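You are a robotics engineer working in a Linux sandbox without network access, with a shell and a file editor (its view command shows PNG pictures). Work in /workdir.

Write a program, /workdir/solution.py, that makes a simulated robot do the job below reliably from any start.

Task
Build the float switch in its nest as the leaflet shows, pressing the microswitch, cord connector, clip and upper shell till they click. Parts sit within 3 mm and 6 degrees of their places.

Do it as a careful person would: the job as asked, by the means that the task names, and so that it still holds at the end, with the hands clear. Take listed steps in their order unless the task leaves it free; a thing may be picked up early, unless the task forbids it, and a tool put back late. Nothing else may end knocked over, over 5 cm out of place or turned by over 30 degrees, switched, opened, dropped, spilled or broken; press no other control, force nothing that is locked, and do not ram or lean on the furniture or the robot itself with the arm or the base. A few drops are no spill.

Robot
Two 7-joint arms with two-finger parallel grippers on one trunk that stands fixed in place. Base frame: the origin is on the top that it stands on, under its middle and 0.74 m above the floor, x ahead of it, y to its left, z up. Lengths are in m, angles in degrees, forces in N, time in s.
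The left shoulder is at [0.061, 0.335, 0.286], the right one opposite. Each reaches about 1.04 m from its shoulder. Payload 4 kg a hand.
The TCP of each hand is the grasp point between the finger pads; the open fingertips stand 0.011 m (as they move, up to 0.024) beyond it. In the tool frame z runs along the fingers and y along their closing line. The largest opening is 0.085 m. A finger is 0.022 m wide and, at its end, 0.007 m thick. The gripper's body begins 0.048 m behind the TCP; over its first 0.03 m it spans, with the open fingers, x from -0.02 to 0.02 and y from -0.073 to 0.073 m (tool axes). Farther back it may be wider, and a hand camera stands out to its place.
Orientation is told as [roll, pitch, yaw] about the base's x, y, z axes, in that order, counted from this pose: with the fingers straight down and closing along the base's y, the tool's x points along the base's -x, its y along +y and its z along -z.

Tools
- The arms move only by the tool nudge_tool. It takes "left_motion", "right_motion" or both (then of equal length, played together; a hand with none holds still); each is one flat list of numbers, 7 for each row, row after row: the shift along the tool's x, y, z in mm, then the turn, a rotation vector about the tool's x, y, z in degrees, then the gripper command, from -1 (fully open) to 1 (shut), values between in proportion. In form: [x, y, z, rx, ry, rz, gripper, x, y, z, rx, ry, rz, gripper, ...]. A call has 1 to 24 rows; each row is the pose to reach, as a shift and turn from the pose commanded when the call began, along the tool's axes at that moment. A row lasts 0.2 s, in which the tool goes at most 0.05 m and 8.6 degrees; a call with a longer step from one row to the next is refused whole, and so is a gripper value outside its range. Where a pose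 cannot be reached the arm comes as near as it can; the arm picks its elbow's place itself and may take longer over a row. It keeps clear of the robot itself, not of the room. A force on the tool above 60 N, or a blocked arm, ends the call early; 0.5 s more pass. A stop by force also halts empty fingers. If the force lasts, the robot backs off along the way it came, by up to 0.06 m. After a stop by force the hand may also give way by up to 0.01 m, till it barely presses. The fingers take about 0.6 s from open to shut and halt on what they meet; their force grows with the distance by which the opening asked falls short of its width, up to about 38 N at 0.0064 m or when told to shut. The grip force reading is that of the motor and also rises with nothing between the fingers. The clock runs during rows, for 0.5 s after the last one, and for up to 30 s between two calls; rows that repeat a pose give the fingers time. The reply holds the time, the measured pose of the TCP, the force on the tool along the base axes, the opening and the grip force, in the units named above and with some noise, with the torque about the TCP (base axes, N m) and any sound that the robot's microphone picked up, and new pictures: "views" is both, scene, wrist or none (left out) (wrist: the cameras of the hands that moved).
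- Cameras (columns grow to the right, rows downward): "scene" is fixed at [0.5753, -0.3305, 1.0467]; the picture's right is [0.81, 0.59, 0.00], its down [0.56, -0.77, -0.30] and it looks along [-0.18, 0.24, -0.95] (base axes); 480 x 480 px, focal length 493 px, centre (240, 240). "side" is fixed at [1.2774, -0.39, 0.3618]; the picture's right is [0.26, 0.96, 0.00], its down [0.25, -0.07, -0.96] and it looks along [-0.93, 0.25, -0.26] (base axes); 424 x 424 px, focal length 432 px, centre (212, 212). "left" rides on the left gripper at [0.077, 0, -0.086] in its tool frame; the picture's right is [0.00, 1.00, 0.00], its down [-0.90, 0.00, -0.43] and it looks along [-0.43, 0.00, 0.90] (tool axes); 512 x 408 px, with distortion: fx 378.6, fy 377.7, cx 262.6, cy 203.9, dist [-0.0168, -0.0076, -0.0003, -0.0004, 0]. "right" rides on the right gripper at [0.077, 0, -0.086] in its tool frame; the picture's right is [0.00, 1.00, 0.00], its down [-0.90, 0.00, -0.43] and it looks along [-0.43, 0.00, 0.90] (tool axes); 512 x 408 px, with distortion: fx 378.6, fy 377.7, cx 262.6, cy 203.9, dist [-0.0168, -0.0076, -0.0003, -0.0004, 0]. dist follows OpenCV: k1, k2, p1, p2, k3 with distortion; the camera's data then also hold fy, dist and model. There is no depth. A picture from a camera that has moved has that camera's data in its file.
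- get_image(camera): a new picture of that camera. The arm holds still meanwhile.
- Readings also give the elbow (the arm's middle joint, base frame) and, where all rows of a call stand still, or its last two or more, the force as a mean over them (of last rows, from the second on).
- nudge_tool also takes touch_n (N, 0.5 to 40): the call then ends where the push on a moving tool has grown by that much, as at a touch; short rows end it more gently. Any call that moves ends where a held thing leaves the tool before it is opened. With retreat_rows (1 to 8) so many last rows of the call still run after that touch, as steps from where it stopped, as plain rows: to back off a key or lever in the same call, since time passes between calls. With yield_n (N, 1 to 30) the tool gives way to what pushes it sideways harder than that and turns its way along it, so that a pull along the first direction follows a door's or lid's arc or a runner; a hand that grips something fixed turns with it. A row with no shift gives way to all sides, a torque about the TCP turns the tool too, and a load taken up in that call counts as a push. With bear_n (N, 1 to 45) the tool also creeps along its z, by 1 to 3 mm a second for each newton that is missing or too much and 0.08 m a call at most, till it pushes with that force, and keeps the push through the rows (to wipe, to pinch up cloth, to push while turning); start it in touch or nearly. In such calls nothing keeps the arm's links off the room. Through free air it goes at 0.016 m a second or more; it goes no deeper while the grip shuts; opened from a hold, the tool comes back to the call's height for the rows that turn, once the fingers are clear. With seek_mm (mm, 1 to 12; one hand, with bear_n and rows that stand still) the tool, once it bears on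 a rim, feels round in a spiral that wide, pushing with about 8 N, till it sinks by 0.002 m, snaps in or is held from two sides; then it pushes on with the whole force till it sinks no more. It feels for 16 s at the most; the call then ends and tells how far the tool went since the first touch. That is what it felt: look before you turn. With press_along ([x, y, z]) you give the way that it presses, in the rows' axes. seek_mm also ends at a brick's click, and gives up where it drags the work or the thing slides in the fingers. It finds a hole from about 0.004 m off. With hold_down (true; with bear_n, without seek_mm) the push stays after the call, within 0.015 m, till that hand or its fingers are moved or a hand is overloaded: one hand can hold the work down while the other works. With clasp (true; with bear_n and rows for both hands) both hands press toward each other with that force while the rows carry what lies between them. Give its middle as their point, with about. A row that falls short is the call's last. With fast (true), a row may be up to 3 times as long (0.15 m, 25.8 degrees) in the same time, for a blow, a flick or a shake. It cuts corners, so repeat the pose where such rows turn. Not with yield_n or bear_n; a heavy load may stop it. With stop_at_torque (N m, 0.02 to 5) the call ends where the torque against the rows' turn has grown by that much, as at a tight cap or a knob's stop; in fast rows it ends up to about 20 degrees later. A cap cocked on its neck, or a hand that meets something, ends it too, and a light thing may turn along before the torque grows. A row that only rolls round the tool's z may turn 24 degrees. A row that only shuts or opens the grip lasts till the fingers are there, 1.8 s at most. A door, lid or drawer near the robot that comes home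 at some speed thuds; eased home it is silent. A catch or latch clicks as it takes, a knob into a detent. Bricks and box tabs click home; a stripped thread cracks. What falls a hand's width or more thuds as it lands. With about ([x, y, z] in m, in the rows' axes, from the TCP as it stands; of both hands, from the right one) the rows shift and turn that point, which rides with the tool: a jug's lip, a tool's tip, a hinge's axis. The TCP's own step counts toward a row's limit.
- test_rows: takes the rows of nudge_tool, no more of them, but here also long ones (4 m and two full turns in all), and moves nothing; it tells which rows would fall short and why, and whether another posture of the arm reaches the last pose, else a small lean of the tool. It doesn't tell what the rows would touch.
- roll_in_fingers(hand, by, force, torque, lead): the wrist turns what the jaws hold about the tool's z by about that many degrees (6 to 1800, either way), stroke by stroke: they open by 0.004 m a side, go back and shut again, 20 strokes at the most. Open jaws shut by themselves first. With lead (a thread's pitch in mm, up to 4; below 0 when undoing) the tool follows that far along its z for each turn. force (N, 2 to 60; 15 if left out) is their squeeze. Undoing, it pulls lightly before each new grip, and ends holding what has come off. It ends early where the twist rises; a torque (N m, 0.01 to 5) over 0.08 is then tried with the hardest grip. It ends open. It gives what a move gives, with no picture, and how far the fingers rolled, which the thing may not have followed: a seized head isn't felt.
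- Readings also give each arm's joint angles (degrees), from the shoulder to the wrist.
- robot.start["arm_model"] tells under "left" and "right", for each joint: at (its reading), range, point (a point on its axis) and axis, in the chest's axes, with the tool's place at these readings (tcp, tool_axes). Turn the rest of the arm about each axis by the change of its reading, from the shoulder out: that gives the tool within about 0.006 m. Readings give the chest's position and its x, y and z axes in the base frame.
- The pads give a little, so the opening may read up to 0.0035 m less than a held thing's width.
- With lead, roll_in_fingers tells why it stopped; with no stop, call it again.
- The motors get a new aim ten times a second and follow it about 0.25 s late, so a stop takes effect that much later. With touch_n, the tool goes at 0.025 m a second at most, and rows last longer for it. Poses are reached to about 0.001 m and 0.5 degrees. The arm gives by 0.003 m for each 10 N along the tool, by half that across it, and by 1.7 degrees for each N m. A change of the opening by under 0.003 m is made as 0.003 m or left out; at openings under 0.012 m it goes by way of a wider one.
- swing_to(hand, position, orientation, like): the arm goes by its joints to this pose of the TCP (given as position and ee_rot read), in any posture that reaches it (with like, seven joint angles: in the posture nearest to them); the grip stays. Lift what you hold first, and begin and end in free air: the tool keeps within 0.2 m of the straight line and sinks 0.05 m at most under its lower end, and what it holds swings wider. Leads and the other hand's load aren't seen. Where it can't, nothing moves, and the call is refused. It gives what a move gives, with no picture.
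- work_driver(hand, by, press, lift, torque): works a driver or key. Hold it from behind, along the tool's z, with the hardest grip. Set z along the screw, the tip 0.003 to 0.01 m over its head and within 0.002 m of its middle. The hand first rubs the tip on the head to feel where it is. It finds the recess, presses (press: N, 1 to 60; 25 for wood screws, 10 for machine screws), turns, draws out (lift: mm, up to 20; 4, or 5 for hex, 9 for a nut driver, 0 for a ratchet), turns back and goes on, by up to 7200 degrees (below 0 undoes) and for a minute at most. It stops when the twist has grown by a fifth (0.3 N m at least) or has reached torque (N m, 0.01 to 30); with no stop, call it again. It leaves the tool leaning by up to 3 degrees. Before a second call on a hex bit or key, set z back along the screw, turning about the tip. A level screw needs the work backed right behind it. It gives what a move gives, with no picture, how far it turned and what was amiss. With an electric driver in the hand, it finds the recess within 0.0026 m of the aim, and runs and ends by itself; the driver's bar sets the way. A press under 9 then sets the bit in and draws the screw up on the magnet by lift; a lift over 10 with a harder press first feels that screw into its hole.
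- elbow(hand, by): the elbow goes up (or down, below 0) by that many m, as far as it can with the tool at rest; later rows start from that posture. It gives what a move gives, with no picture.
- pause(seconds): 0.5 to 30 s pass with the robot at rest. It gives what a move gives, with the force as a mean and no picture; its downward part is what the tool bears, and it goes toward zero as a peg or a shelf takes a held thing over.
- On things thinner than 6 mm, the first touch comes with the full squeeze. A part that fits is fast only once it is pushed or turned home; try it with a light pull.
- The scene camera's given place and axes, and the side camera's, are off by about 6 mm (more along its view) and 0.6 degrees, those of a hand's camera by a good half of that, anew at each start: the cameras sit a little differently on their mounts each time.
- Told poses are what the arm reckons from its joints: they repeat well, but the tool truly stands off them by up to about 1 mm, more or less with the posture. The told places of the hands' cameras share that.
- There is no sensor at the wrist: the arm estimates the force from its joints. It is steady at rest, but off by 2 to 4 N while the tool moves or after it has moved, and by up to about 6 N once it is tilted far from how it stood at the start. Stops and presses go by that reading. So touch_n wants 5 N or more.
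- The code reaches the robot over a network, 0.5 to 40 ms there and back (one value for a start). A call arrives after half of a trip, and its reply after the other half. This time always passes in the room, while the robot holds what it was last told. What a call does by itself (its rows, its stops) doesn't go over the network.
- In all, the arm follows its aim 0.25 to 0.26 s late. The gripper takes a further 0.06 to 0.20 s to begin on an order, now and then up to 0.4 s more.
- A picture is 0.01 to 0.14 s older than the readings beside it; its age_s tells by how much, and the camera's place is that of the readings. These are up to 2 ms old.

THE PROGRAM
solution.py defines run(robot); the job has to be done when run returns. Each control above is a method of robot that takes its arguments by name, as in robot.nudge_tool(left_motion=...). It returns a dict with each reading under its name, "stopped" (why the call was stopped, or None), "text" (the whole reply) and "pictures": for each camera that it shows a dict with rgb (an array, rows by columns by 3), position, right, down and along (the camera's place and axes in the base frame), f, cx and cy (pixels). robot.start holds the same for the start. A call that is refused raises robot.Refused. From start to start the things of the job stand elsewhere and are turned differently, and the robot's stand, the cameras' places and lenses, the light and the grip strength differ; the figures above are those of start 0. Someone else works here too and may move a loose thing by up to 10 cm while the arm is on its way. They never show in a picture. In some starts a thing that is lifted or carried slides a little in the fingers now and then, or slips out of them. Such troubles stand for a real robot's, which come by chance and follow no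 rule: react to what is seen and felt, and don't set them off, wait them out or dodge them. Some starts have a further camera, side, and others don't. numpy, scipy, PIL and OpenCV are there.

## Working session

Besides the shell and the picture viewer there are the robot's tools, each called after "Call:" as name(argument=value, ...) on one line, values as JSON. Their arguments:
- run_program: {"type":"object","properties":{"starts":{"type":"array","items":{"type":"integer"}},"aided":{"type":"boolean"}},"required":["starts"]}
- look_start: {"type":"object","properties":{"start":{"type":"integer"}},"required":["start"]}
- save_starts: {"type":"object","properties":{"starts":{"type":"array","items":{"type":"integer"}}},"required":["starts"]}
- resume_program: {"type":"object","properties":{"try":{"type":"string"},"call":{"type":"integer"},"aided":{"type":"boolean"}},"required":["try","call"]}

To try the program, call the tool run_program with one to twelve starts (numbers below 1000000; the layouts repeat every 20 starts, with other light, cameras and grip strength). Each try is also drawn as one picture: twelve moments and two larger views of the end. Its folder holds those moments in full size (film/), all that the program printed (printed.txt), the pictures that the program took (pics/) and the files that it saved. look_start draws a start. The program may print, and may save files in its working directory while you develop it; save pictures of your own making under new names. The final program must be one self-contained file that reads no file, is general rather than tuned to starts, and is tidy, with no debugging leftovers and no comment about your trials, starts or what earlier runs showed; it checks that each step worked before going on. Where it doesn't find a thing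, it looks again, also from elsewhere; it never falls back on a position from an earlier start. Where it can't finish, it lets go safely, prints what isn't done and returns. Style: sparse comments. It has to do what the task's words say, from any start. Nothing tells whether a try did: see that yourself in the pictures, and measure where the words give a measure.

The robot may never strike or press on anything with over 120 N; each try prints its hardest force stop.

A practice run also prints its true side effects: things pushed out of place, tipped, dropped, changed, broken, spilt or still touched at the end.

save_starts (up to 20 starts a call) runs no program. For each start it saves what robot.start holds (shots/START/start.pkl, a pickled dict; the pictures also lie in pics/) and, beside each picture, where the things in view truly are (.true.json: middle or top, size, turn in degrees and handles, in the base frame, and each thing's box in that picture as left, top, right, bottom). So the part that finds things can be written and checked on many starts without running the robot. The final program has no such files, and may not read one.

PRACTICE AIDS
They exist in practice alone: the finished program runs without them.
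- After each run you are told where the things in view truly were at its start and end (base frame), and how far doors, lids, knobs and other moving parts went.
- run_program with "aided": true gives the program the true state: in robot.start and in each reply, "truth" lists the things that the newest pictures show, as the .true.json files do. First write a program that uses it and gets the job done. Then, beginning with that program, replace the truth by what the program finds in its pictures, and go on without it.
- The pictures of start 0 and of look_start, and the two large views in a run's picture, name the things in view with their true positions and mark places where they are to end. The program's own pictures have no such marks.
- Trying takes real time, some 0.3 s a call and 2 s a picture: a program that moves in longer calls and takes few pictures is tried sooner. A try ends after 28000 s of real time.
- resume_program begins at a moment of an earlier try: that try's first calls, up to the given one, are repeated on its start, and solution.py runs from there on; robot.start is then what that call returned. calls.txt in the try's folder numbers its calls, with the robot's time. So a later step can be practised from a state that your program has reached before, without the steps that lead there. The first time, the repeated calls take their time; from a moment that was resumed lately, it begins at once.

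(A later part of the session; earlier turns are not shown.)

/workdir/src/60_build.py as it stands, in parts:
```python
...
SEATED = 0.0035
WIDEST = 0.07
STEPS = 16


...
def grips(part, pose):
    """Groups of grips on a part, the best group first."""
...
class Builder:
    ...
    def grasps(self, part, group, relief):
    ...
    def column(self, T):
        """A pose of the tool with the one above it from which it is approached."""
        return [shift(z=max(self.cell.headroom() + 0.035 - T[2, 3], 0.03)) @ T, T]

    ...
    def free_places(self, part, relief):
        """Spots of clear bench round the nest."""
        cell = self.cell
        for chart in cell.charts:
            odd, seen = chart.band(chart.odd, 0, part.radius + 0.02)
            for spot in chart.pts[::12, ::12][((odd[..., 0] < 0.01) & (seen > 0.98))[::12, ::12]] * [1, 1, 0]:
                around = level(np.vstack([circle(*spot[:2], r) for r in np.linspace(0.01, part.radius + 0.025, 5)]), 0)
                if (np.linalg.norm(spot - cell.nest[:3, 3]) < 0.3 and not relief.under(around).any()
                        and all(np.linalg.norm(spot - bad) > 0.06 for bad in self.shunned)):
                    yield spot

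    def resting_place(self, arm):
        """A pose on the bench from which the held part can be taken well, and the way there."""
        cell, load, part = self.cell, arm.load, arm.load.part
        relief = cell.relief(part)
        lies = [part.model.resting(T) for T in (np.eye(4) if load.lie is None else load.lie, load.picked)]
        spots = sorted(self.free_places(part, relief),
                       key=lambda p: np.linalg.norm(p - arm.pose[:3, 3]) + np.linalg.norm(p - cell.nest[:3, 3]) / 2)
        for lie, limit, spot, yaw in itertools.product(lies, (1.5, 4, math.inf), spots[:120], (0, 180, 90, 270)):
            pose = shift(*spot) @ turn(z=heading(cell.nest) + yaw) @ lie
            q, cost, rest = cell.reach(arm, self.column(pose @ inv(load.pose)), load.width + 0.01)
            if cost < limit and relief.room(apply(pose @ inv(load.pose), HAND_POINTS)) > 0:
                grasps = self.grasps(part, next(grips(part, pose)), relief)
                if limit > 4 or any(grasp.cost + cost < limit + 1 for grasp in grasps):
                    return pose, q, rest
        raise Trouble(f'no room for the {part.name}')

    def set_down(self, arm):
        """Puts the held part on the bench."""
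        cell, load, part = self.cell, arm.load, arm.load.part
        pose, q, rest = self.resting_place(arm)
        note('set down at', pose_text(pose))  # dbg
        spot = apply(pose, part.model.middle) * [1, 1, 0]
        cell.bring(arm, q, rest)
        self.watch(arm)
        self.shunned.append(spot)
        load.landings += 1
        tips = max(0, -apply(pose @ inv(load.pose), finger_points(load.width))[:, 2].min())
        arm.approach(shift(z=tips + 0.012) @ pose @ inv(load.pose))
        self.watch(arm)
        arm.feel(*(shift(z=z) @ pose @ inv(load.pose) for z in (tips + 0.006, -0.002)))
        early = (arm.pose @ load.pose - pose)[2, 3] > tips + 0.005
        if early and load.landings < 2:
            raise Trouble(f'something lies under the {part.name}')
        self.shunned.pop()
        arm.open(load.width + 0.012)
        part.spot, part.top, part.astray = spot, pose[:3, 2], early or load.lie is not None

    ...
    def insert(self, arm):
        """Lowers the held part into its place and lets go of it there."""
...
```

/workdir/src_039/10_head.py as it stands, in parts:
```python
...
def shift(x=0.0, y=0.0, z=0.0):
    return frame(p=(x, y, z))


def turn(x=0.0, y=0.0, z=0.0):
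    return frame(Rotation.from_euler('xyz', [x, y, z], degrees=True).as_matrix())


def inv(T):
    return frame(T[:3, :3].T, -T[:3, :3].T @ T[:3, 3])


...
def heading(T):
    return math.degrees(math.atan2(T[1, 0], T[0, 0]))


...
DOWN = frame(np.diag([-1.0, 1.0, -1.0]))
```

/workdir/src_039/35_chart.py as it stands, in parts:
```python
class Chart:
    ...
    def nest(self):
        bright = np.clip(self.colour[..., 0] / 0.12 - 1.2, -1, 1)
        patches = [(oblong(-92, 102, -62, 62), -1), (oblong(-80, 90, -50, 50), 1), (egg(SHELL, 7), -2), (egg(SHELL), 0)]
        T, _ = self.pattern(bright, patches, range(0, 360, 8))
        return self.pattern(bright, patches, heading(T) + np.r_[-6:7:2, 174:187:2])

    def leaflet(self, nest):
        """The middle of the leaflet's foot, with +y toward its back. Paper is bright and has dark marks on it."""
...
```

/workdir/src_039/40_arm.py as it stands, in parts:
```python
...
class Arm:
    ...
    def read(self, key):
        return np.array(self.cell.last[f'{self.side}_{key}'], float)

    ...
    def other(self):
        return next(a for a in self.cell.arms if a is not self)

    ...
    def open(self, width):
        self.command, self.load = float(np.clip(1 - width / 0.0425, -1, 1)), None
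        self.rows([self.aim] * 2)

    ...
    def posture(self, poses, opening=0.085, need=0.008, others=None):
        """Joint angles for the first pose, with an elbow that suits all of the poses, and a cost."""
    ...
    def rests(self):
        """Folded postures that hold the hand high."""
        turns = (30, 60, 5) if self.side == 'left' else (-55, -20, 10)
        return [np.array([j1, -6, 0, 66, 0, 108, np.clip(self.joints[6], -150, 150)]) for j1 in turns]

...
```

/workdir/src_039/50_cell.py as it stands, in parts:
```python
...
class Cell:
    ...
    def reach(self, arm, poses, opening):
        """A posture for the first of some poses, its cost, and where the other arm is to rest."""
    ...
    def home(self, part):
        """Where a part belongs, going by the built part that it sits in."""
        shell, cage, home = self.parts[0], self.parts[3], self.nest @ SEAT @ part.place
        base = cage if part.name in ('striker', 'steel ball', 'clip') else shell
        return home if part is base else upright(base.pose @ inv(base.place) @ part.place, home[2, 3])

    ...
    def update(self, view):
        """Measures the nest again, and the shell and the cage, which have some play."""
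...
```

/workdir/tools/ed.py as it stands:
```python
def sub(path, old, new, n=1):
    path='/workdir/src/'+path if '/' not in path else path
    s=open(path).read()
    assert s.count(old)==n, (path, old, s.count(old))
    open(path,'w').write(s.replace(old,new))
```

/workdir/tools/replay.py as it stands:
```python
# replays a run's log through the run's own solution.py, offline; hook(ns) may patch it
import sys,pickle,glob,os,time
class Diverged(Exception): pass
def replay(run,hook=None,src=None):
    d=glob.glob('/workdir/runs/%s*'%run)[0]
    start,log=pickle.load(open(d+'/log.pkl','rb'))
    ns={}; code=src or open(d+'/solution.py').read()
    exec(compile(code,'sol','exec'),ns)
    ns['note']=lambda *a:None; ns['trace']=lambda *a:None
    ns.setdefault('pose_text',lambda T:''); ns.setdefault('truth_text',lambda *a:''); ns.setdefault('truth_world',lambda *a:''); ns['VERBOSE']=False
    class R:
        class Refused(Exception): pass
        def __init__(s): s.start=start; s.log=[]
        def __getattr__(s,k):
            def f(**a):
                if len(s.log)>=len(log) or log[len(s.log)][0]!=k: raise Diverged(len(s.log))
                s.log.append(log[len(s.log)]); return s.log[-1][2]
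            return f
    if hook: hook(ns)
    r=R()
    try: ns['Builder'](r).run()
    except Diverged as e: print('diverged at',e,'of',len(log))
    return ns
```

```bash
cd /workdir; cat src/40_arm.py
```

```text
# ---------------------------------------------------------------- arms

def hand_spheres(opening):
    """Spheres (x, y, z, radius in the tool frame) that cover the gripper and its cameras."""
    half = opening / 2
    rows = [(0, 0, -0.125, 0.045), (0, 0, -0.08, 0.043), (0.077, 0, -0.092, 0.028), (0.05, 0, -0.12, 0.025),
            (0.05, 0.025, -0.165, 0.032), (0.05, -0.025, -0.165, 0.032), (-0.05, 0, -0.11, 0.028)]
    for s in (-1, 1):
        rows += [(0, s * (half + 0.005), 0.005, 0.013), (0, s * (half + 0.012), -0.02, 0.017),
                 (0, s * (half * 0.5 + 0.033), -0.055, 0.022)]
    return np.array(rows)


HAND_POINTS = np.vstack([sphere[:3] + sphere[3] * unit(np.array(list(itertools.product((-1, 0, 1), repeat=3))))
                         for sphere in hand_spheres(0)[:7]])
MAST = np.array([(0, 0, 0.03, 0.06), (0.055, 0, 0.09, 0.04), (-0.08, 0, 0.1, 0.05)]
                + [(-0.005 - 0.2 * z, 0, z, 0.035) for z in np.arange(0.1, 0.7, 0.04)])
HEAD = np.array([(-0.1, 0, 0.72, 0.11)])


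def gap(a, b):
    """Least distance between two sets of spheres."""
    return (np.linalg.norm(a[:, None, :3] - b[None, :, :3], axis=2) - a[:, None, 3] - b[None, :, 3]).min()


class Chain:
    """Kinematics of one arm in the base frame."""

    def __init__(self, start, side):
        m = start['arm_model'][side]
        chest = frame(np.array(start['chest axes'], float).T, start['chest position'])
        self.mirror = 1 if side == 'right' else -1
        self.at = np.array(m['at'], float)
        self.low, self.high = np.array(m['range'], float).T
        self.point = apply(chest, m['point'])
        self.axis = unit(np.array(m['axis'], float) @ chest[:3, :3].T)
        self.tool = chest @ frame(Rotation.from_matrix(np.array(m['tool_axes']).T).as_matrix(), m['tcp'])
        self.K = np.array([np.cross(np.eye(3), a) for a in self.axis])
        self.K2 = self.K @ self.K
        self.foot = self.point[0, :2]

    def forward(self, q):
        a = np.radians(q - self.at)[:, None, None]
        steps = np.eye(3) + np.sin(a) * self.K + (1 - np.cos(a)) * self.K2
        R, t = np.eye(3), np.zeros(3)
        pts, axes = np.empty((7, 3)), np.empty((7, 3))
        for i in range(7):
            pts[i], axes[i] = R @ self.point[i] + t, R @ self.axis[i]
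            R = R @ steps[i]
            t = pts[i] - R @ self.point[i]
        return frame(R, t) @ self.tool, pts, axes

    def solve(self, T, swivel=0.0, seed=None):
        """Elbow-up joint angles for a tool pose, with the third joint at swivel; None if out of reach."""
        wrist = T[:3, 3] - 0.3095 * T[:3, 2]
        out = wrist - [*self.foot, self.point[1, 2]]
        span = np.linalg.norm(out)
        if not 0.247 < span < 0.728:
            return None
        if seed is None:
            j1 = self.mirror * math.degrees(math.atan2(out[1], out[0]))
            j4 = 180 - math.degrees(math.acos((0.2758 - span ** 2) / 0.2645))
            j2 = math.degrees(math.acos(out[2] / span) - math.acos((0.0783 + span ** 2) / (0.8416 * span)))
            j7 = wrap(self.mirror * heading(T) - j1)
            seed = [j1, j2, 0, j4, 0, 180 - j2 - j4, j7]
        q = np.array(seed, float)
        free = np.arange(7) != 2
        for _ in range(60):
            q[2] += np.clip(swivel - q[2], -10, 10)
            now, pts, axes = self.forward(q)
            e = np.r_[T[:3, 3] - now[:3, 3], 0.3 * np.radians(rotvec(T @ inv(now)))]
            if np.linalg.norm(e) < 1e-4 and q[2] == swivel:
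                q[6] = wrap(q[6])
                return q if self.within(q) else None
            J = np.vstack([np.cross(axes, now[:3, 3] - pts).T, 0.3 * axes.T])[:, free]
            dq = J.T @ np.linalg.solve(J @ J.T + 2e-5 * np.eye(6), e)
            q[free] += np.degrees(dq * min(1, 0.3 / np.abs(dq).max()))
        return None

    def within(self, q):
        """Whether a posture keeps off the joints' limits and off a straight wrist, where the elbow swings about."""
        margin = np.array([5, 5, 5, 1, 5, 3, 8])
        return bool(np.all(q > self.low + margin) and np.all(q < self.high - margin) and abs(q[5]) > 15)

    def spheres(self, q, opening=0.085):
        """Spheres over the base, the links and the hand, and the tool's pose."""
        T, pts, _ = self.forward(q)
        base = np.array([(*self.foot, z, 0.055) for z in np.arange(0.03, 0.32, 0.045)])
        links = [np.c_[np.linspace(pts[a], pts[b], n)[1:], np.full(n - 1, r)]
                 for a, b, n, r in ((1, 3, 9, 0.058), (3, 5, 8, 0.053), (5, 6, 5, 0.046))]
        hand = hand_spheres(opening)
        hand[:, :3] = apply(T, hand[:, :3])
        return base, np.vstack(links), hand, T


class Arm:
    """One arm: its readings, its camera, straight moves of the tool and planned swings."""

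    def __init__(self, cell, side):
        self.cell, self.side = cell, side
        self.chain = Chain(cell.robot.start, side)
        self.command, self.load = -1.0, None
        self.mount, self.stray, self.calibrated = np.eye(4), np.eye(4), False
        view = View(cell.robot.start['pictures'][side], self)
        off = self.read('position') - view.tool[:3, 3]
        self.offsets = [unit(off) * min(np.linalg.norm(off), 0.0018)]
        # Any more than that means that the camera's told place on the hand is not the usual one.
        self.stray = shift(*(off - self.offsets[0]) @ view.told[:3, :3])
        self.aim = self.pose

    def read(self, key):
        return np.array(self.cell.last[f'{self.side}_{key}'], float)

    @property
    def offset(self):
        """The told TCP stands a little off the told camera, which agrees better with the pictures."""
        return np.mean(self.offsets, axis=0)

    @property
    def pose(self):
        return shift(*self.read('position') - self.offset) @ turn(*self.read('ee_rot')) @ DOWN

    @property
    def joints(self):
        return self.read('joint angles')

    @property
    def width(self):
        return float(self.read('width'))

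    @property
    def other(self):
        return next(a for a in self.cell.arms if a is not self)

    def view(self, picture):
        view = View(picture, self)
        self.offsets.append(self.read('position') - view.tool[:3, 3])
        return view

    def look(self):
        return self.view(self.cell.robot.get_image(camera=self.side)['pictures'][self.side])

    def calibrate(self):
        """Finds how the camera sits on the hand from its pictures of the finger pads."""
        found = []
        for width in (0.07, 0.055, 0.04, 0.025, 0.06, 0.045, 0.03):
            self.open(width)
            view, pads = self.look(), pad_model(self.width)
            view.fingers = view.fingers[:0]
            T = search(view, pads, [view.tool @ shift(z=z * MM) for z in range(-12, 13, 4)], 0.014, level=False)
            T, share = fit([view], pads, T, (5, 5, 5, 0.35, 0.35, 0.35), view.tool, spreads=(4, 3, 2, 1.3, 1, 0.8, 0.8))
            mount = inv(CAMERA) @ inv(T) @ view.pose
            note('mount', self.side, mount[:3, 3] / MM, rotvec(mount), share)  # dbg
            if share > 0.45:
                found.append(np.r_[mount[:3, 3], np.radians(rotvec(mount))])
            if len(found) == 4:
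                self.mount, self.calibrated = twist(np.median(found, axis=0)), True
                return
        raise Trouble(f'the {self.side} camera does not show its fingers')

    def check(self):
        stopped = self.cell.last['stopped']
        halted = stopped and 'as was asked' not in stopped
        if halted:
            self.aim = self.pose
        if self.load and self.width < max(self.load.width - 0.005, 0.002):
            part, self.load = self.load.part, None
            part.lose(apply(self.pose, (0, 0, 0.02)))
            raise Trouble(f'the {part.name} slipped out of the fingers')
        if halted:
            raise Trouble(stopped)

    def arrive(self):
        """In free air the commanded pose, which rows count from, is near the measured one."""
        off = inv(self.aim) @ self.pose
        if np.linalg.norm(off[:3, 3]) > 0.0018 or np.linalg.norm(rotvec(off)) > 0.9:
            note('NOTE resync', pose_text(off))  # dbg
            self.aim = self.pose

    def rows(self, poses, **options):
        """Plays poses of the tool; tells whether it ran to the end rather than stopping at a touch."""
        steps = [inv(self.aim) @ T for T in poses]
        flat = [float(v) for D in steps for v in (*D[:3, 3] / MM, *rotvec(D), self.command)]
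        stopped = self.cell.call('nudge_tool', **{f'{self.side}_motion': flat}, **options)['stopped']
        passed = [self.aim] + self.through(poses, 0.0001) if stopped else poses[-1:]
        here = self.pose[:3, 3]
        self.aim = min(passed, key=lambda T: np.linalg.norm(T[:3, 3] - here))
        self.check()
        return not stopped

    def through(self, poses, pace):
        """Poses at most a pace apart that lead from the commanded one through some others."""
        steps = []
        for a, b in zip([self.aim, *poses], poses):
            D = inv(a) @ b
            v = np.r_[D[:3, 3], np.radians(rotvec(D))]
            n = max(1, math.ceil(np.linalg.norm(v[:3]) / pace), math.ceil(np.linalg.norm(v[3:]) / 0.1))
            steps += [a @ twist(v * i / n) for i in range(1, n + 1)]
        return steps

    def play(self, poses, pace, **options):
        steps = self.through(poses, pace) + [poses[-1]]
        return all(self.rows(steps[i:i + 24], **options) for i in range(0, len(steps), 24))

    def rise(self, by, pace=0.02):
        self.play([shift(z=by) @ self.aim], pace)
        self.arrive()

    def rise_clear(self):
        """Takes the fingers and what they hold above everything on the bench."""
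        pts = [finger_points(self.width)]
        if self.load:
            pts.append(apply(self.load.pose, self.load.part.model.vertices))
        short = self.cell.headroom() - apply(self.pose, np.vstack(pts))[:, 2].min()
        if short > 0.004:
            self.rise(short)

    def approach(self, T):
        """Goes to a pose through what should be free air."""
        if not self.play([T], 0.005, touch_n=9):
            raise Trouble(f'the {self.side} hand met something on its way')
        self.arrive()

    def feel(self, *poses):
        """Goes slowly through some poses and stops at a touch; tells whether it got to the end."""
        return self.play(poses, 0.001, touch_n=7)

    def open(self, width):
        self.command, self.load = float(np.clip(1 - width / 0.0425, -1, 1)), None
        self.rows([self.aim] * 2)

    def clearance(self, q, opening=0.085, others=None):
        """Least distance of the arm in a posture from the room, the mast and the other arm."""
        base, links, hand, _ = self.chain.spheres(q, opening)
        body = np.vstack([links, hand])
        others = self.other.joints if others is None else others
        fixed = np.vstack([MAST, HEAD, *self.other.chain.spheres(others)[:3]])
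        return min(gap(body, fixed), gap(hand, base), self.cell.room_gap(body))

    def path_clear(self, a, b, floor, opening, need):
        n = max(2, int(np.abs(b - a)[:6].max() / 3), int(abs(b[6] - a[6]) / 12))
        for q in np.linspace(a, b, n + 1)[1:]:
            if self.chain.forward(q)[0][2, 3] < floor or self.clearance(q, opening) < need:
                return False
        return True

    def level_path(self, a, b):
        """Postures between two others that keep the tool's height as on a straight line."""
        za, zb = (self.chain.forward(q)[0][2, 3] for q in (a, b))
        mid = (a + b) / 2
        T = self.chain.forward(mid)[0]
        sag = T[2, 3] - (za + zb) / 2
        if abs(sag) < 0.006 + 0.15 * abs(za - zb) or max(abs(a[2]), abs(b[2])) > 50:
            return [b]
        q = self.chain.solve(shift(z=-sag) @ T, mid[2], mid)
        return [b] if q is None else self.level_path(a, q) + self.level_path(q, b)

    def route(self, goal, opening):
        start = self.joints
        ends = [self.chain.forward(q)[0] for q in (start, goal)]
        floor = min(T[2, 3] for T in ends) - 0.012
        need = min(0.012, self.clearance(start, opening) - 0.003, self.clearance(goal, opening) - 0.003)

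        def through(vias):
            path = [start]
            for q in [*vias, goal]:
                path += self.level_path(path[-1], q)
            ok = all(self.path_clear(a, b, floor, opening, need) for a, b in zip(path, path[1:]))
            return path[1:] if ok else None

        path = through([])
        if path:
            return path
        rng = np.random.default_rng(0)
        for trial in range(400):
            spread = 0.04 + trial * 0.0008
            vias = []
            for share in ([rng.uniform(0.2, 0.8)] if trial % 3 == 0 else [rng.uniform(0, 0.3), rng.uniform(0.7, 1)]):
                q = start + share * (goal - start)
                p = self.chain.forward(q)[0][:3, 3] + rng.normal(size=3) * spread * [1, 1, 0]
                p[2] = max(p[2], floor + 0.012) + max(0, rng.normal() * (spread - 0.06))
                via = self.chain.solve(shift(*p) @ DOWN @ turn(z=180), float(np.clip(q[2], -40, 40)))
                if via is None:
                    via = self.chain.solve(shift(*p) @ DOWN @ turn(z=90), float(np.clip(q[2], -40, 40)))
                if via is not None:
                    via[6] = (start[6] if share < 0.3 else goal[6]) if len(vias) or share < 0.3 else q[6]
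                    vias.append(via)
            if vias and all(self.clearance(q, opening) > need for q in vias):
                path = through(vias)
                if path:
                    return path
        raise Trouble(f'no free way for the {self.side} arm')

    def swing(self, q, splits=2):
        """Goes to a posture by the joints; where that is refused, in two halves."""
        T = self.chain.forward(q)[0]
        rpy = Rotation.from_matrix((T @ DOWN)[:3, :3]).as_euler('xyz', degrees=True)
        try:
            self.cell.call('swing_to', hand=self.side, position=(T[:3, 3] + self.offset).tolist(),
                           orientation=rpy.tolist(), like=q.tolist())
        except self.cell.robot.Refused:
            if not splits:
                raise
            self.swing((self.joints + q) / 2, splits - 1)
            return self.swing(q, splits - 1)
        self.aim = T
        self.arrive()
        self.check()

    def posture(self, poses, opening=0.085, need=0.008, others=None):
        """Joint angles for the first pose, with an elbow that suits all of the poses, and a cost."""
        cost = None
        for swivel in (0, 20, -20, 40, -40):
            qs = []
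            for T in poses:
                q = self.chain.solve(T, swivel, qs[-1] if qs else None)
                if q is None or (qs and abs(q[6] - qs[-1][6]) > 90):
                    break
                qs.append(q)
            else:
                room = min(self.clearance(q, opening, others) for q in qs)
                if room > need:
                    return qs[0], abs(swivel) / 40 + max(0, 0.04 - room) / 0.02
                cost = math.inf
        return None, cost

    def rests(self):
        """Folded postures that hold the hand high."""
        turns = (30, 60, 5) if self.side == 'left' else (-55, -20, 10)
        return [np.array([j1, -6, 0, 66, 0, 108, np.clip(self.joints[6], -150, 150)]) for j1 in turns]

    def go(self, goal):
        if np.abs(goal - self.joints).max() > 1.5:
            self.rise_clear()
            for q in self.route(goal, max(self.width, 0.03)):
                self.swing(q)

    def park(self):
        if self.pose[2, 3] < 0.5:
            self.go(next((q for q in self.rests() if self.clearance(q) > 0.02), self.rests()[0]))
```

```bash
cd /workdir; cat > tools/t_rest.py <<'EOF'
import sys,time
sys.path.insert(0,'tools')
from replay import *
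import numpy as np
class Stop(Exception): pass
def hook(ns):
    B=ns['Builder']; orig=B.resting_place
    def rp(self,arm):
        globals().update({k:v for k,v in ns.items() if not k.startswith('__')})
        cell,load,part=self.cell,arm.load,arm.load.part
        print('nest',cell.nest[:3,3],heading(cell.nest),'leaflet',cell.leaflet[:3,3],heading(cell.leaflet),[a.chain.foot for a in cell.arms])
        relief=cell.relief(part)
        spots=sorted(self.free_places(part,relief),key=lambda p: np.linalg.norm(p - arm.pose[:3, 3]) + np.linalg.norm(p - cell.nest[:3, 3]) / 2)
        print(len(spots)); print(np.round(np.array(spots)[:130:5,:2],3).tolist())
        for a in cell.arms:
            for flip in (0,180):
                T=cell.home(part)@shift(0,0,0.02)@turn(z=flip)@DOWN
                print(a.side,flip,cell.reach(a,self.column(T),0.04)[1], a.posture(self.column(T),0.04,others=a.other.rests()[0]))
        for spot in spots[:120:4]:
            row=[]
            for yaw in (0,180,90,270):
                pose=shift(*spot)@turn(z=heading(cell.nest)+yaw)
                q,cost,rest=cell.reach(arm,self.column(pose@inv(load.pose)),load.width+0.01)
                gs=list(self.grasps(part,next(grips(part,pose)),relief))
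                row.append('%.1f:%s'%(cost,[(g.arm.side[0],round(g.cost,1)) for g in gs]))
            print(np.round(spot[:2],3),row)
        t=time.time(); r=orig(self,arm); print(r[0][:3,3],heading(r[0]),time.time()-t)
        import os; os._exit(0)
    B.resting_place=rp
replay(sys.argv[1],hook)
EOF
time python3 -u tools/t_rest.py 039_start85
```

```text
Trouble: the ball cage is not as it was seen
nest [ 0.2851 -0.2835 -0.0006] -44.99635242072736 leaflet [ 0.474 -0.1    0.   ] -52.999999999999986 [array([ 0.0601, -0.3299]), array([0.0599, 0.3301])]
103
[[0.446, -0.276], [0.446, -0.228], [0.494, -0.228], [0.446, -0.156], [0.388, -0.079], [0.196, -0.175], [0.326, -0.06], [0.35, -0.036], [0.302, -0.036], [0.254, -0.036], [0.158, -0.444], [0.182, -0.492], [0.302, 0.012], [0.158, -0.492], [0.182, -0.036], [0.158, -0.516], [0.11, -0.468], [0.086, -0.108], [0.182, -0.564], [0.134, -0.54], [0.062, -0.468]]
right 0 inf (None, None)
right 180 inf (None, None)
left 0 0.0 (array([ 70.4389,  55.8013,   0.    ,  57.3351,  -0.0041,  66.866 , 154.6985]), 0.0)
left 180 0.0 (array([ 70.4278,  55.8113,   0.    ,  57.3129,  -0.0042,  66.8784, -25.2903]), 0.0)
[ 0.446 -0.276] ["0.0:[('l', np.float64(1.6)), ('l', np.float64(0.6))]", "0.0:[('l', np.float64(1.2)), ('l', np.float64(2.4))]", "0.0:[('l', np.float64(0.9)), ('l', np.float64(0.8))]", "0.0:[('l', np.float64(1.7)), ('l', np.float64(1.0))]"]
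[ 0.47  -0.252] ["0.0:[('l', np.float64(1.6)), ('l', np.float64(0.6))]", "0.0:[('l', np.float64(1.2)), ('l', np.float64(2.4))]", "0.0:[('l', np.float64(0.9)), ('l', np.float64(0.8))]", "0.0:[('l', np.float64(1.7)), ('l', np.float64(1.0))]"]
[ 0.446 -0.204] ["0.0:[('l', np.float64(1.5)), ('l', np.float64(0.4))]", "0.0:[('l', np.float64(1.1)), ('l', np.float64(2.4))]", "0.3:[('l', np.float64(0.9)), ('l', np.float64(0.9))]", "0.0:[('l', np.float64(1.8)), ('l', np.float64(1.1))]"]
[ 0.508 -0.247] ['0.4:[]', '0.4:[]', '1.4:[]', '0.0:[]']
[ 0.566 -0.324] ['0.4:[]', '0.4:[]', '1.4:[]', '0.0:[]']
[ 0.388 -0.079] ["0.7:[('l', np.float64(2.2)), ('l', np.float64(1.1))]", "0.7:[('l', np.float64(1.7)), ('l', np.float64(3.0))]", "1.6:[('l', np.float64(0.9)), ('l', np.float64(2.1))]", "0.5:[('l', np.float64(3.0)), ('l', np.float64(1.1))]"]
[ 0.22  -0.151] ["inf:[('l', np.float64(1.1)), ('l', np.float64(0.5))]", "inf:[('l', np.float64(1.2)), ('l', np.float64(1.8))]", "inf:[('l', np.float64(0.9)), ('l', np.float64(0.9))]", "inf:[('l', np.float64(1.8)), ('l', np.float64(0.9))]"]
[ 0.364 -0.055] ["0.4:[('l', np.float64(2.0)), ('l', np.float64(0.9))]", "0.5:[('l', np.float64(1.5)), ('l', np.float64(2.8))]", "1.4:[('l', np.float64(0.9)), ('l', np.float64(1.9))]", "0.5:[('l', np.float64(2.8)), ('l', np.float64(1.1))]"]
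[ 0.196 -0.151] ["inf:[('l', np.float64(1.1)), ('l', np.float64(0.5))]", "inf:[('l', np.float64(1.2)), ('l', np.float64(1.8))]", "inf:[('l', np.float64(0.9)), ('l', np.float64(0.9))]", "inf:[('l', np.float64(1.8)), ('l', np.float64(0.9))]"]
[ 0.196 -0.127] ["inf:[('l', np.float64(1.1)), ('l', np.float64(0.5))]", "1.0:[('l', np.float64(1.2)), ('l', np.float64(1.8))]", "1.0:[('l', np.float64(0.9)), ('l', np.float64(0.9))]", "1.0:[('l', np.float64(1.8)), ('l', np.float64(0.9))]"]
[ 0.302 -0.036] ["0.0:[('l', np.float64(1.6)), ('l', np.float64(0.6))]", "0.0:[('l', np.float64(1.2)), ('l', np.float64(2.3))]", "0.0:[('l', np.float64(0.9)), ('l', np.float64(0.8))]", "0.5:[('l', np.float64(1.7)), ('l', np.float64(1.0))]"]
[ 0.268 -0.031] ["0.0:[('l', np.float64(1.2)), ('l', np.float64(0.6))]", "0.0:[('l', np.float64(1.2)), ('l', np.float64(1.9))]", "0.0:[('l', np.float64(0.9)), ('l', np.float64(0.8))]", "0.5:[('l', np.float64(1.7)), ('l', np.float64(1.0))]"]
[ 0.316 -0.007] ["0.0:[('l', np.float64(1.7)), ('l', np.float64(0.6))]", "0.0:[('l', np.float64(1.2)), ('l', np.float64(2.3))]", "1.0:[('l', np.float64(0.9)), ('l', np.float64(1.5))]", "0.5:[('l', np.float64(2.4)), ('l', np.float64(1.1))]"]
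[ 0.292 -0.007] ["0.0:[('l', np.float64(1.7)), ('l', np.float64(0.6))]", "0.0:[('l', np.float64(1.2)), ('l', np.float64(2.3))]", "0.1:[('l', np.float64(0.9)), ('l', np.float64(0.8))]", "0.5:[('l', np.float64(1.7)), ('l', np.float64(1.0))]"]
[ 0.158 -0.468] ['inf:[]', 'inf:[]', 'inf:[]', 'inf:[]']
[0.302 0.012] ["0.0:[('l', np.float64(1.7)), ('l', np.float64(0.7))]", "0.1:[('l', np.float64(1.2)), ('l', np.float64(2.3))]", "1.0:[('l', np.float64(0.9)), ('l', np.float64(1.6))]", "0.5:[('l', np.float64(2.5)), ('l', np.float64(1.1))]"]
[ 0.23  -0.012] ["0.0:[('l', np.float64(1.2)), ('l', np.float64(0.7))]", "0.0:[('l', np.float64(1.2)), ('l', np.float64(1.9))]", "0.0:[('l', np.float64(0.9)), ('l', np.float64(0.8))]", "0.0:[('l', np.float64(1.7)), ('l', np.float64(1.0))]"]
[ 0.158 -0.06 ] ["1.6:[('l', np.float64(1.5))]", "inf:[('l', np.float64(2.2))]", "1.6:[('l', np.float64(2.1)), ('l', np.float64(2.2))]", "1.6:[('l', np.float64(3.1)), ('l', np.float64(2.1))]"]
[ 0.134 -0.084] ["inf:[('l', np.float64(1.7))]", "inf:[('l', np.float64(2.4))]", "2.4:[('l', np.float64(2.4)), ('l', np.float64(2.5))]", "2.4:[('l', np.float64(3.4)), ('l', np.float64(2.3))]"]
[ 0.134 -0.492] ['inf:[]', 'inf:[]', 'inf:[]', 'inf:[]']
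[ 0.11  -0.468] ['inf:[]', 'inf:[]', 'inf:[]', 'inf:[]']
[ 0.086 -0.444] ['inf:[]', 'inf:[]', 'inf:[]', 'inf:[]']
[ 0.11  -0.492] ['inf:[]', 'inf:[]', 'inf:[]', 'inf:[]']
[ 0.11 -0.06] ['inf:[]', 'inf:[]', 'inf:[]', 'inf:[]']
[ 0.062 -0.444] ['inf:[]', 'inf:[]', 'inf:[]', 'inf:[]']
[ 0.062 -0.468] ['inf:[]', 'inf:[]', 'inf:[]', 'inf:[]']
[ 0.446 -0.276  0.   ] -44.996352420727355 0.10629987716674805
real	0m14.737s
user	0m20.439s
sys	0m0.184s
```

```bash
cd /workdir; cat > /tmp/e.py <<'EOF'
exec(open('tools/ed.py').read())
f='src/60_build.py'
sub(f,"all(np.linalg.norm(spot - bad) > 0.06 for bad in self.shunned)):","all(np.linalg.norm(spot - used) > berth for used, berth in self.shunned)):")
sub(f,"""                if limit > 4 or any(grasp.cost + cost < limit + 1 for grasp in grasps):""","""                if limit > 4 or any(grasp.cost + cost < limit + 1 and grasp.posture[3] > BENT for grasp in grasps):""")
sub(f,"self.shunned.append(spot)","self.shunned.append((spot, 0.06))")
sub(f,"self.shunned.pop()","self.shunned[-1] = spot, 0.015")
sub(f,"WIDEST = 0.07\n","WIDEST = 0.07\nBENT = 32  # an elbow angle that leaves some reach to spare\n")
EOF
python3 /tmp/e.py; grep -n "shunned\|BENT" src/*.py; cat runs/039_start89/printed.txt; grep -n "=====\|TROUBLE\|SLID\|set down\|astray \|^grasp" runs/039_start89/notes.txt | cut -c1-170
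```

```text
src/60_build.py:9:BENT = 32  # an elbow angle that leaves some reach to spare
src/60_build.py:82:        self.cell, self.shunned = Cell(robot), []
src/60_build.py:188:                        and all(np.linalg.norm(spot - used) > berth for used, berth in self.shunned)):
src/60_build.py:203:                if limit > 4 or any(grasp.cost + cost < limit + 1 and grasp.posture[3] > BENT for grasp in grasps):
src/60_build.py:215:        self.shunned.append((spot, 0.06))
src/60_build.py:224:        self.shunned[-1] = spot, 0.015
Trouble: the cord connector slipped out of the fingers
Trouble: the cord connector is not as it was seen
The float switch is built.
END sim time 858.9 calls 411 real 744
16:===== lower shell 20.4 15
18:grasp (0, 0) True right width 0.052 lie None
33:===== microswitch 57.9 37
35:grasp (0, 0) True right width 0.028 lie None
58:===== cord connector 106.8 71
60:grasp (0, 0) True right width 0.016 lie None
66:SLID (0.2 -0.0 -1.4 | 0.0 -0.3 -0.2) kept 0.466 free 0.783 px 2.375 
70:TROUBLE Trouble('the cord connector slipped out of the fingers') 131.8 86
71:===== cord connector 131.8 86
73:astray cord connector score 2.805 share 0.258 [638.7 -95.2   8. ] yaw 123.058 lean 179.999 
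74:astray took 11.908 views 89 91
80:astray cord connector score 1.908 share 0.215 [637.6 -94.7  10.5] yaw -68.081 lean 45.001 
81:astray took 19.745 views 130 132
83:astray cord connector score 3.785 share 0.237 [573.8  70.2  36.4] yaw -88.81 lean 92.619 
84:astray took 7.452 views 136 138
86:astray cord connector score 3.405 share 0.221 [570.1  79.9  12.5] yaw -88.075 lean 90.422 
87:astray took 7.685 views 142 144
89:astray cord connector score 3.925 share 0.248 [569.8  76.5  11.1] yaw -93.909 lean 86.581 
90:astray took 12.951 views 148 150
92:astray cord connector score 4.564 share 0.271 [574.7  77.6  27.9] yaw -82.004 lean 97.417 
93:astray took 14.292 views 168 170
95:astray cord connector score 5.303 share 0.409 [570.6 -51.8  19. ] yaw -36.362 lean 76.825 
97:astray took 17.678 views 174 176
98:grasp (24, 0) False right width 0.019 lie 0.0
100:TROUBLE Trouble('the cord connector is not as it was seen') 377.4 180
101:===== cord connector 377.4 180
103:astray cord connector score 4.72 share 0.338 [562.3 -51.1  25.4] yaw 6.666 lean 22.932 
104:astray took 20.049 views 181 183
106:astray cord connector score 3.895 share 0.266 [540.   77.4  13.2] yaw 68.531 lean 108.693 
107:astray took 18.532 views 208 210
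109:astray cord connector score 4.745 share 0.282 [569.4  74.4  18.2] yaw 25.91 lean 71.132 
110:astray took 8.007 views 214 216
112:astray cord connector score 4.737 share 0.295 [570.4  82.5  28.1] yaw -178.209 lean 91.815 
113:astray took 13.728 views 224 226
115:astray cord connector score 4.531 share 0.3 [571.7  76.4  10.6] yaw 84.279 lean 0.695 
116:astray took 13.856 views 241 243
118:astray cord connector score 11.66 share 0.657 [561.9 -49.9  23.9] yaw -0.142 lean 179.218 
120:astray took 12.285 views 247 249
121:===== cord connector 580.0 250
131:===== ball cage 602.9 262
133:grasp (0, 0) True right width 0.027 lie None
148:===== striker 630.4 284
150:grasp (0, 0) True right width 0.018 lie None
165:===== steel ball 661.4 306
167:grasp (0, 0) True left width 0.019 lie None
182:===== clip 694.2 329
184:grasp (0, 0) True right width 0.033 lie None
203:===== upper shell 742.5 360
205:grasp (8, 0) False right width 0.057 lie 0.0
209:set down at (686.0 -13.7 0.0 | 0.0 0.0 89.9)
210:===== upper shell 779.6 375
212:astray upper shell score 20.011 share 0.924 [686.9 -13.7  15.4] yaw 89.46 lean 0.048 
213:astray took 5.741 views 377 379
214:grasp (0, 0) True right width 0.057 lie None
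219:SLID (1.9 0.5 -1.1 | -0.0 2.1 1.2) kept 0.173 free 0.892 px 6.819 
```

```bash
cd /workdir; cat tools/rep.py | head -40; ls runs/039_start86; grep -n "steel ball" runs/039_start86/notes.txt runs/039_start83/notes.txt | cut -c1-200; cat src/25_parts.py
```

```text
import sys,glob,re
# rep.py first last : one block per run with the unusual lines
a=int(sys.argv[1]); b=int(sys.argv[2]) if len(sys.argv)>2 else a
for d in sorted(glob.glob('/workdir/runs/*')):
    n=int(d.split('/')[-1].split('_')[0])
    if not a<=n<=b: continue
    try: L=open(d+'/notes.txt').read().splitlines()+[l for l in open(d+'/printed.txt').read().splitlines() if not l.startswith(('TROUBLE','ALL','END'))]
    except Exception: continue
    if '>>>>> LIVE' in L: L=L[L.index('>>>>> LIVE'):]
    snaps=sum('heard: snap' in l for l in L)
    print('##',d.split('/')[-1],'DONE' if any('ALL DONE' in l for l in L) else 'NOT DONE','snaps',snaps,[l for l in L if l.startswith('END')][-1:] )
    part=''; last=''; k=0
    for l in L:
        if re.search(r'\] (hardest press.*|stops so far: \d+)$',l) and 'stopped' not in l: continue
        if l.startswith('====='): part=l[6:].rsplit(' ',2)[0]
        odd=l.startswith(('TROUBLE','SLID','Traceback','set down','NOTE','astray ','   rivals')) or 'Error' in l or (l.startswith('   [') and 'as much as was asked' not in l and 'heard: snap' not in l)
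        m=re.search(r'proud (\S+)',l)
        if m and float(m[1])>(8.6 if 'ball' in part and 'steel' in part else 2.3): odd=True
        if l.startswith('grasp') and not l.startswith('grasp (0, 0) True'): odd=True
        if 'astray took' in l: odd=False
        if odd and k<int(sys.argv[3]) if len(sys.argv)>3 else odd and k<25: print('   ',part,':',l.strip()[:170]); k+=1
calls.txt
cases.pkl
film
film.png
log.pkl
notes.txt
pics
printed.txt
solution.py
runs/039_start86/notes.txt:13:spot steel ball [0.6095 0.0582 0.    ] [0.5, 3.5, 3.5]
runs/039_start86/notes.txt:156:===== steel ball 371.9 214
runs/039_start86/notes.txt:157:recognise steel ball 0.531 (606.9 62.5 -0.0 | -0.0 0.0 6.4) colour 0.483
runs/039_start86/notes.txt:177:built steel ball (0.5 -0.0 -0.3 | 0.3 -0.3 -0.1) 0.388 
runs/039_start83/notes.txt:13:spot steel ball [0.7446 0.1322 0.    ] [0.7, 2.9, 3.4]
runs/039_start83/notes.txt:128:===== steel ball 247.8 169
runs/039_start83/notes.txt:129:recognise steel ball 0.595 (738.9 129.7 0.0 | -0.0 0.0 6.5) colour 1.171
runs/039_start83/notes.txt:144:built steel ball (-0.0 -0.3 0.0 | 0.1 0.0 -0.0) 0.426 
# ---------------------------------------------------------------- the job's things (mm)
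# Each stands on z = 0 with +x toward the cord's end of the float.

SHELL = (-24.85, 26.35, 32.95, 17.9)
SIDES = (-1, 1)
REVERSIBLE = ('microswitch', 'cord connector', 'striker')


def nest_solids():
    return [box(-79.6, 89.6, -49.7, 49.7, 0.2, 7.2), box(58, 70.7, -7.7, 7.7, 7.8, 13.5),
            wall(SHELL, [(0.7, 7.8), (6.15, 7.8), (6.15, 12.7), (2.15, 12.7), (0.7, 10.8)])]


def lower_shell_solids():
    solids = [wall(SHELL, [(-3, 0), (0, 0), (0, 13.8), (-3, 13.8)], notch=5),
              loft([level(egg(SHELL, -0.5), 0.1), level(egg(SHELL, -0.5), 3.9)]),
              box(15.2, 31, -12.85, 12.85, 3.9, 9.9), box(-44.4, -41.3, -8, 8, 3.9, 8.9)]
    for s in SIDES:
        solids += [box(-32.9, -6.9, s * 14, s * 17, 3.9, 8.9), box(5.7, 8.6, s * 5, s * 13, 3.9, 8.9),
                   loft([level(circle(26, s * 9.5, r, 12), z) for r, z in ((1.35, 9.9), (1.35, 15.3), (0.5, 17))])]
    return solids


def switch_solids():
    solids = [box(-7.85, 7.85, -13.85, 13.85, 0, 10.3), box(-10.4, -7.85, -2.9, 2.9, 2.7, 7.4)]
    for s in SIDES:
        solids += [box(7.85, 12, s * 2.7, s * 7.3, 4, 4.8),
                   loft([level(circle(3, s * 9.45, 1.95, 10), z) for z in (-0.02, 10.32)])]
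    return solids


def connector_solids():
    sockets = [loft([np.insert(circle(s * 3.5, 8, 2.5, 10), 0, x, axis=1) for x in (14.5, 15.45)]) for s in SIDES]
    return [rounded_box(-2.55, 15, -7.9, 7.9, 0, 16, 1.8), box(-11.85, -2.6, -4.2, 4.2, 0, 16),
            box(-13.9, -11.85, -6.35, 6.35, 0, 16)] + sockets


def cage_solids():
    def flared(outline):
        return loft([level(outline(flare), z) for flare, z in ((0, 2.3), (0, 14.3), (1.1, 16))])
    solids = [box(-23, 23, -13.5, 13.5, 0, 2.3), flared(lambda f: oblong(-23, -19.5 - f, -11.1, 11.1))]
    for s in SIDES:
        solids += [flared(lambda f: oblong(-23, 23, *sorted((s * (10 + f), s * 13.5)))),
                   flared(lambda f: oblong(19.4, 23, *sorted((s * (3.6 + f), s * 10))))]
    return solids


def striker_solids():
    return [box(-7.35, -2.55, -9.1, 9.1, 0.2, 19.7), box(-2.55, 7.8, -2.95, 2.95, 0.2, 19.7)]


def clip_solids():
    solids = [box(-22.9, 22.9, -13.35, 13.35, 13.1, 15.6)]
    for s in SIDES:
        solids += [box(-12, 12, s * 13.9, s * 16.7, 0, 16), box(-22.9, 22.9, s * 10.4, s * 13.35, 4.5, 13.1),
                   box(23.35, 26, s * 4.4, s * 10, 0, 16), box(-26, -23.35, s * 4.4, s * 10, 0, 16)]
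    return solids


def upper_shell_solids():
    shape = (-24.9, 28.95, 32.8, 20.4)
    dome = [level(egg(shape, 7.8 * (math.cos(a) - 1)), 20 + 8.7 * math.sin(a)) for a in np.radians(range(0, 91, 15))]
    rim = [(-5.4, 4.2), (-1.4, 4.2), (-1.4, 0), (0, 0), (0, 13), (-5.4, 13)]
    return [wall(shape, rim, notch=4.9), loft([level(egg(shape), 13)] + dome)]


class Part:
    """A part: how it looks, how it is held and where it belongs.

    place is its x and z in the lower shell, grip the x of the fingertips and their usual and greatest height,
    colour its mean over a disc of radius core, press the x at which a part that snaps is pushed home,
    entry how far along x from its place it has the most room on the way down.
    """

    def __init__(self, name, model, place, grip, width, colour, core, press=None, entry=0, turns=(0,)):
        self.name, self.model, self.turns = name, model, turns
        self.place = shift(place[0] * MM, 0, place[1] * MM)
        self.grip_x, self.grip_z, self.grip_limit = np.multiply(grip, MM)
        self.width, self.core, self.entry, self.colour = width * MM, core * MM, entry * MM, np.array(colour)
        self.press = None if press is None else np.array([press * MM, 0, model.high[2]])
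        self.radius = np.linalg.norm(model.vertices[:, :2], axis=1).max()
        self.round = isinstance(model, MirrorBall)
        self.least = 0.18 if self.round else 0.4
        self.flip = shift(z=model.low[2] + model.high[2]) @ turn(x=180) if name in REVERSIBLE else None
        self.half_turn = shift(*model.middle) @ turn(z=180) @ shift(*-model.middle)
        self.printed, self.small = name == 'microswitch', self.radius < 0.035 and not self.round
        self.pose, self.spot, self.top = None, None, UP
        self.loose, self.astray, self.misses, self.steps = press is not None, False, 0, 0

    def lose(self, spot):
        """From now on the part may lie anyhow, somewhere near a spot."""
        self.pose, self.spot, self.top, self.astray = None, spot * [1, 1, 0], UP, True

    def lies(self):
        """All the ways in which it can rest on the bench, with its middle over the origin."""
        return [np.eye(4)] if self.round else [turn(z=yaw) @ T for T in self.model.lies for yaw in range(0, 360, 12)]

    def distinct(self, hits, most, apart):
        """The poses of the first hits that differ from each other by some degrees or stand elsewhere."""
        kept, middle = [], np.r_[self.model.middle, 1]
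        for _, T in hits[:400]:
            twins = [T] if self.flip is None else [T, T @ self.flip]
            if len(kept) < most and all(min(angle(twin, S) for twin in twins) > apart
                                        or np.linalg.norm((T - S) @ middle) > 0.008 for S in kept):
                kept.append(T)
        return kept

    def mismatch(self, colour):
        strength = np.linalg.norm(self.colour[1:])
        slack = np.array([0.09 + 0.25 * strength, 0.015 + 0.22 * strength, 0.015 + 0.22 * strength])
        return (((colour - self.colour) / slack) ** 2).sum(-1)


def leaflet_parts():
    """The parts in the leaflet's order."""
    return [
        Part('lower shell', Model(lower_shell_solids()), place=(0, 0),
             grip=(-24, 6.5, 10), width=52, colour=(-0.3, -0.5, 0.66), core=17),
        Part('microswitch', Model(switch_solids()), place=(23, 10), press=1,
             grip=(0, 5, 6.5), width=28, colour=(-0.42, 0.11, 0.07), core=9),
        Part('cord connector', Model(connector_solids()), place=(56.3, 6), press=-6, entry=-0.8,
             grip=(8.5, 4, 11), width=16, colour=(-0.18, 0.05, 0.12), core=7),
        Part('ball cage', Model(cage_solids()), place=(-17.8, 4.2),
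             grip=(0, 10.8, 12), width=27, colour=(0.2, 0.08, 0.04), core=14),
        Part('striker', Model(striker_solids()), place=(3.8, 6.6), entry=-1.3,
             grip=(-5, 14.5, 15.5), width=18, colour=(-0.25, -0.6, -0.32), core=5),
        Part('steel ball', MirrorBall(9.5), place=(-21, 6.6), turns=range(0, 180, 20),
             grip=(0, 7, 8.3), width=19, colour=(0.25, 0.07, 0.08), core=5),
        Part('clip', Model(clip_solids()), place=(-17.8, 16), press=0, turns=(0, 180),
             grip=(0, 5, 11), width=33, colour=(0.1, 0.27, -1.15), core=12),
        Part('upper shell', Model(upper_shell_solids(), seam=13), place=(0, 9.5), press=0, entry=0.6,
             grip=(-24, 6, 15), width=57, colour=(-0.05, 1.0, 0.03), core=17)]


# ---------------------------------------------------------------- the gripper (mm, tool frame)

CAMERA = shift(0.0768, 0, -0.0861) @ turn(y=-25.49) @ turn(z=90)


def tip_reach(width):
    """How far the fingertips stand beyond the TCP at an opening (m)."""
    return math.sqrt(0.05715 ** 2 - (width / 2 - 0.0056) ** 2) - 0.03255


def pad_model(width):
    half, tip = width / 2 / MM, tip_reach(width) / MM
    a = np.radians(range(0, 91, 30))
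    side = np.vstack([[(11, tip - 37.5)], np.c_[6 + 5 * np.cos(a), tip - 5 + 5 * np.sin(a)]])
    outline = np.vstack([side, side[::-1] * [-1, 1]])
    return Model([loft([np.insert(outline, 1, y, axis=1) for y in sorted((s * (half + y0), s * (half + y1)))[::-1]])
                  for s in SIDES for y0, y1 in ((0, 1.55), (1.55, 6.6))])


def finger_model(width):
    """Blocks that cover the fingers, to tell what they hide."""
    half, tip = width / 2 / MM, tip_reach(width) / MM
    return Model([box(-x, x, s * half, s * (half + y), tip - z0, tip - z1) for s in SIDES
                  for x, y, z0, z1 in ((11, 6.6, 38, 0), (8, 15, 45, 6), (14, 42, 75, 39))])


def finger_points(width):
    """Points on the leading faces of the fingers."""
    half, tip = width / 2, tip_reach(width)
    return np.array([(x * MM, s * (half + y * MM), tip - z * MM) for s in SIDES
                     for xs, ys, z in ((11, (0, 6.6), 0), (8, (11, 15), 7), (14, (20, 31, 42), 39))
                     for x in np.linspace(-xs, xs, 5) for y in ys])
```

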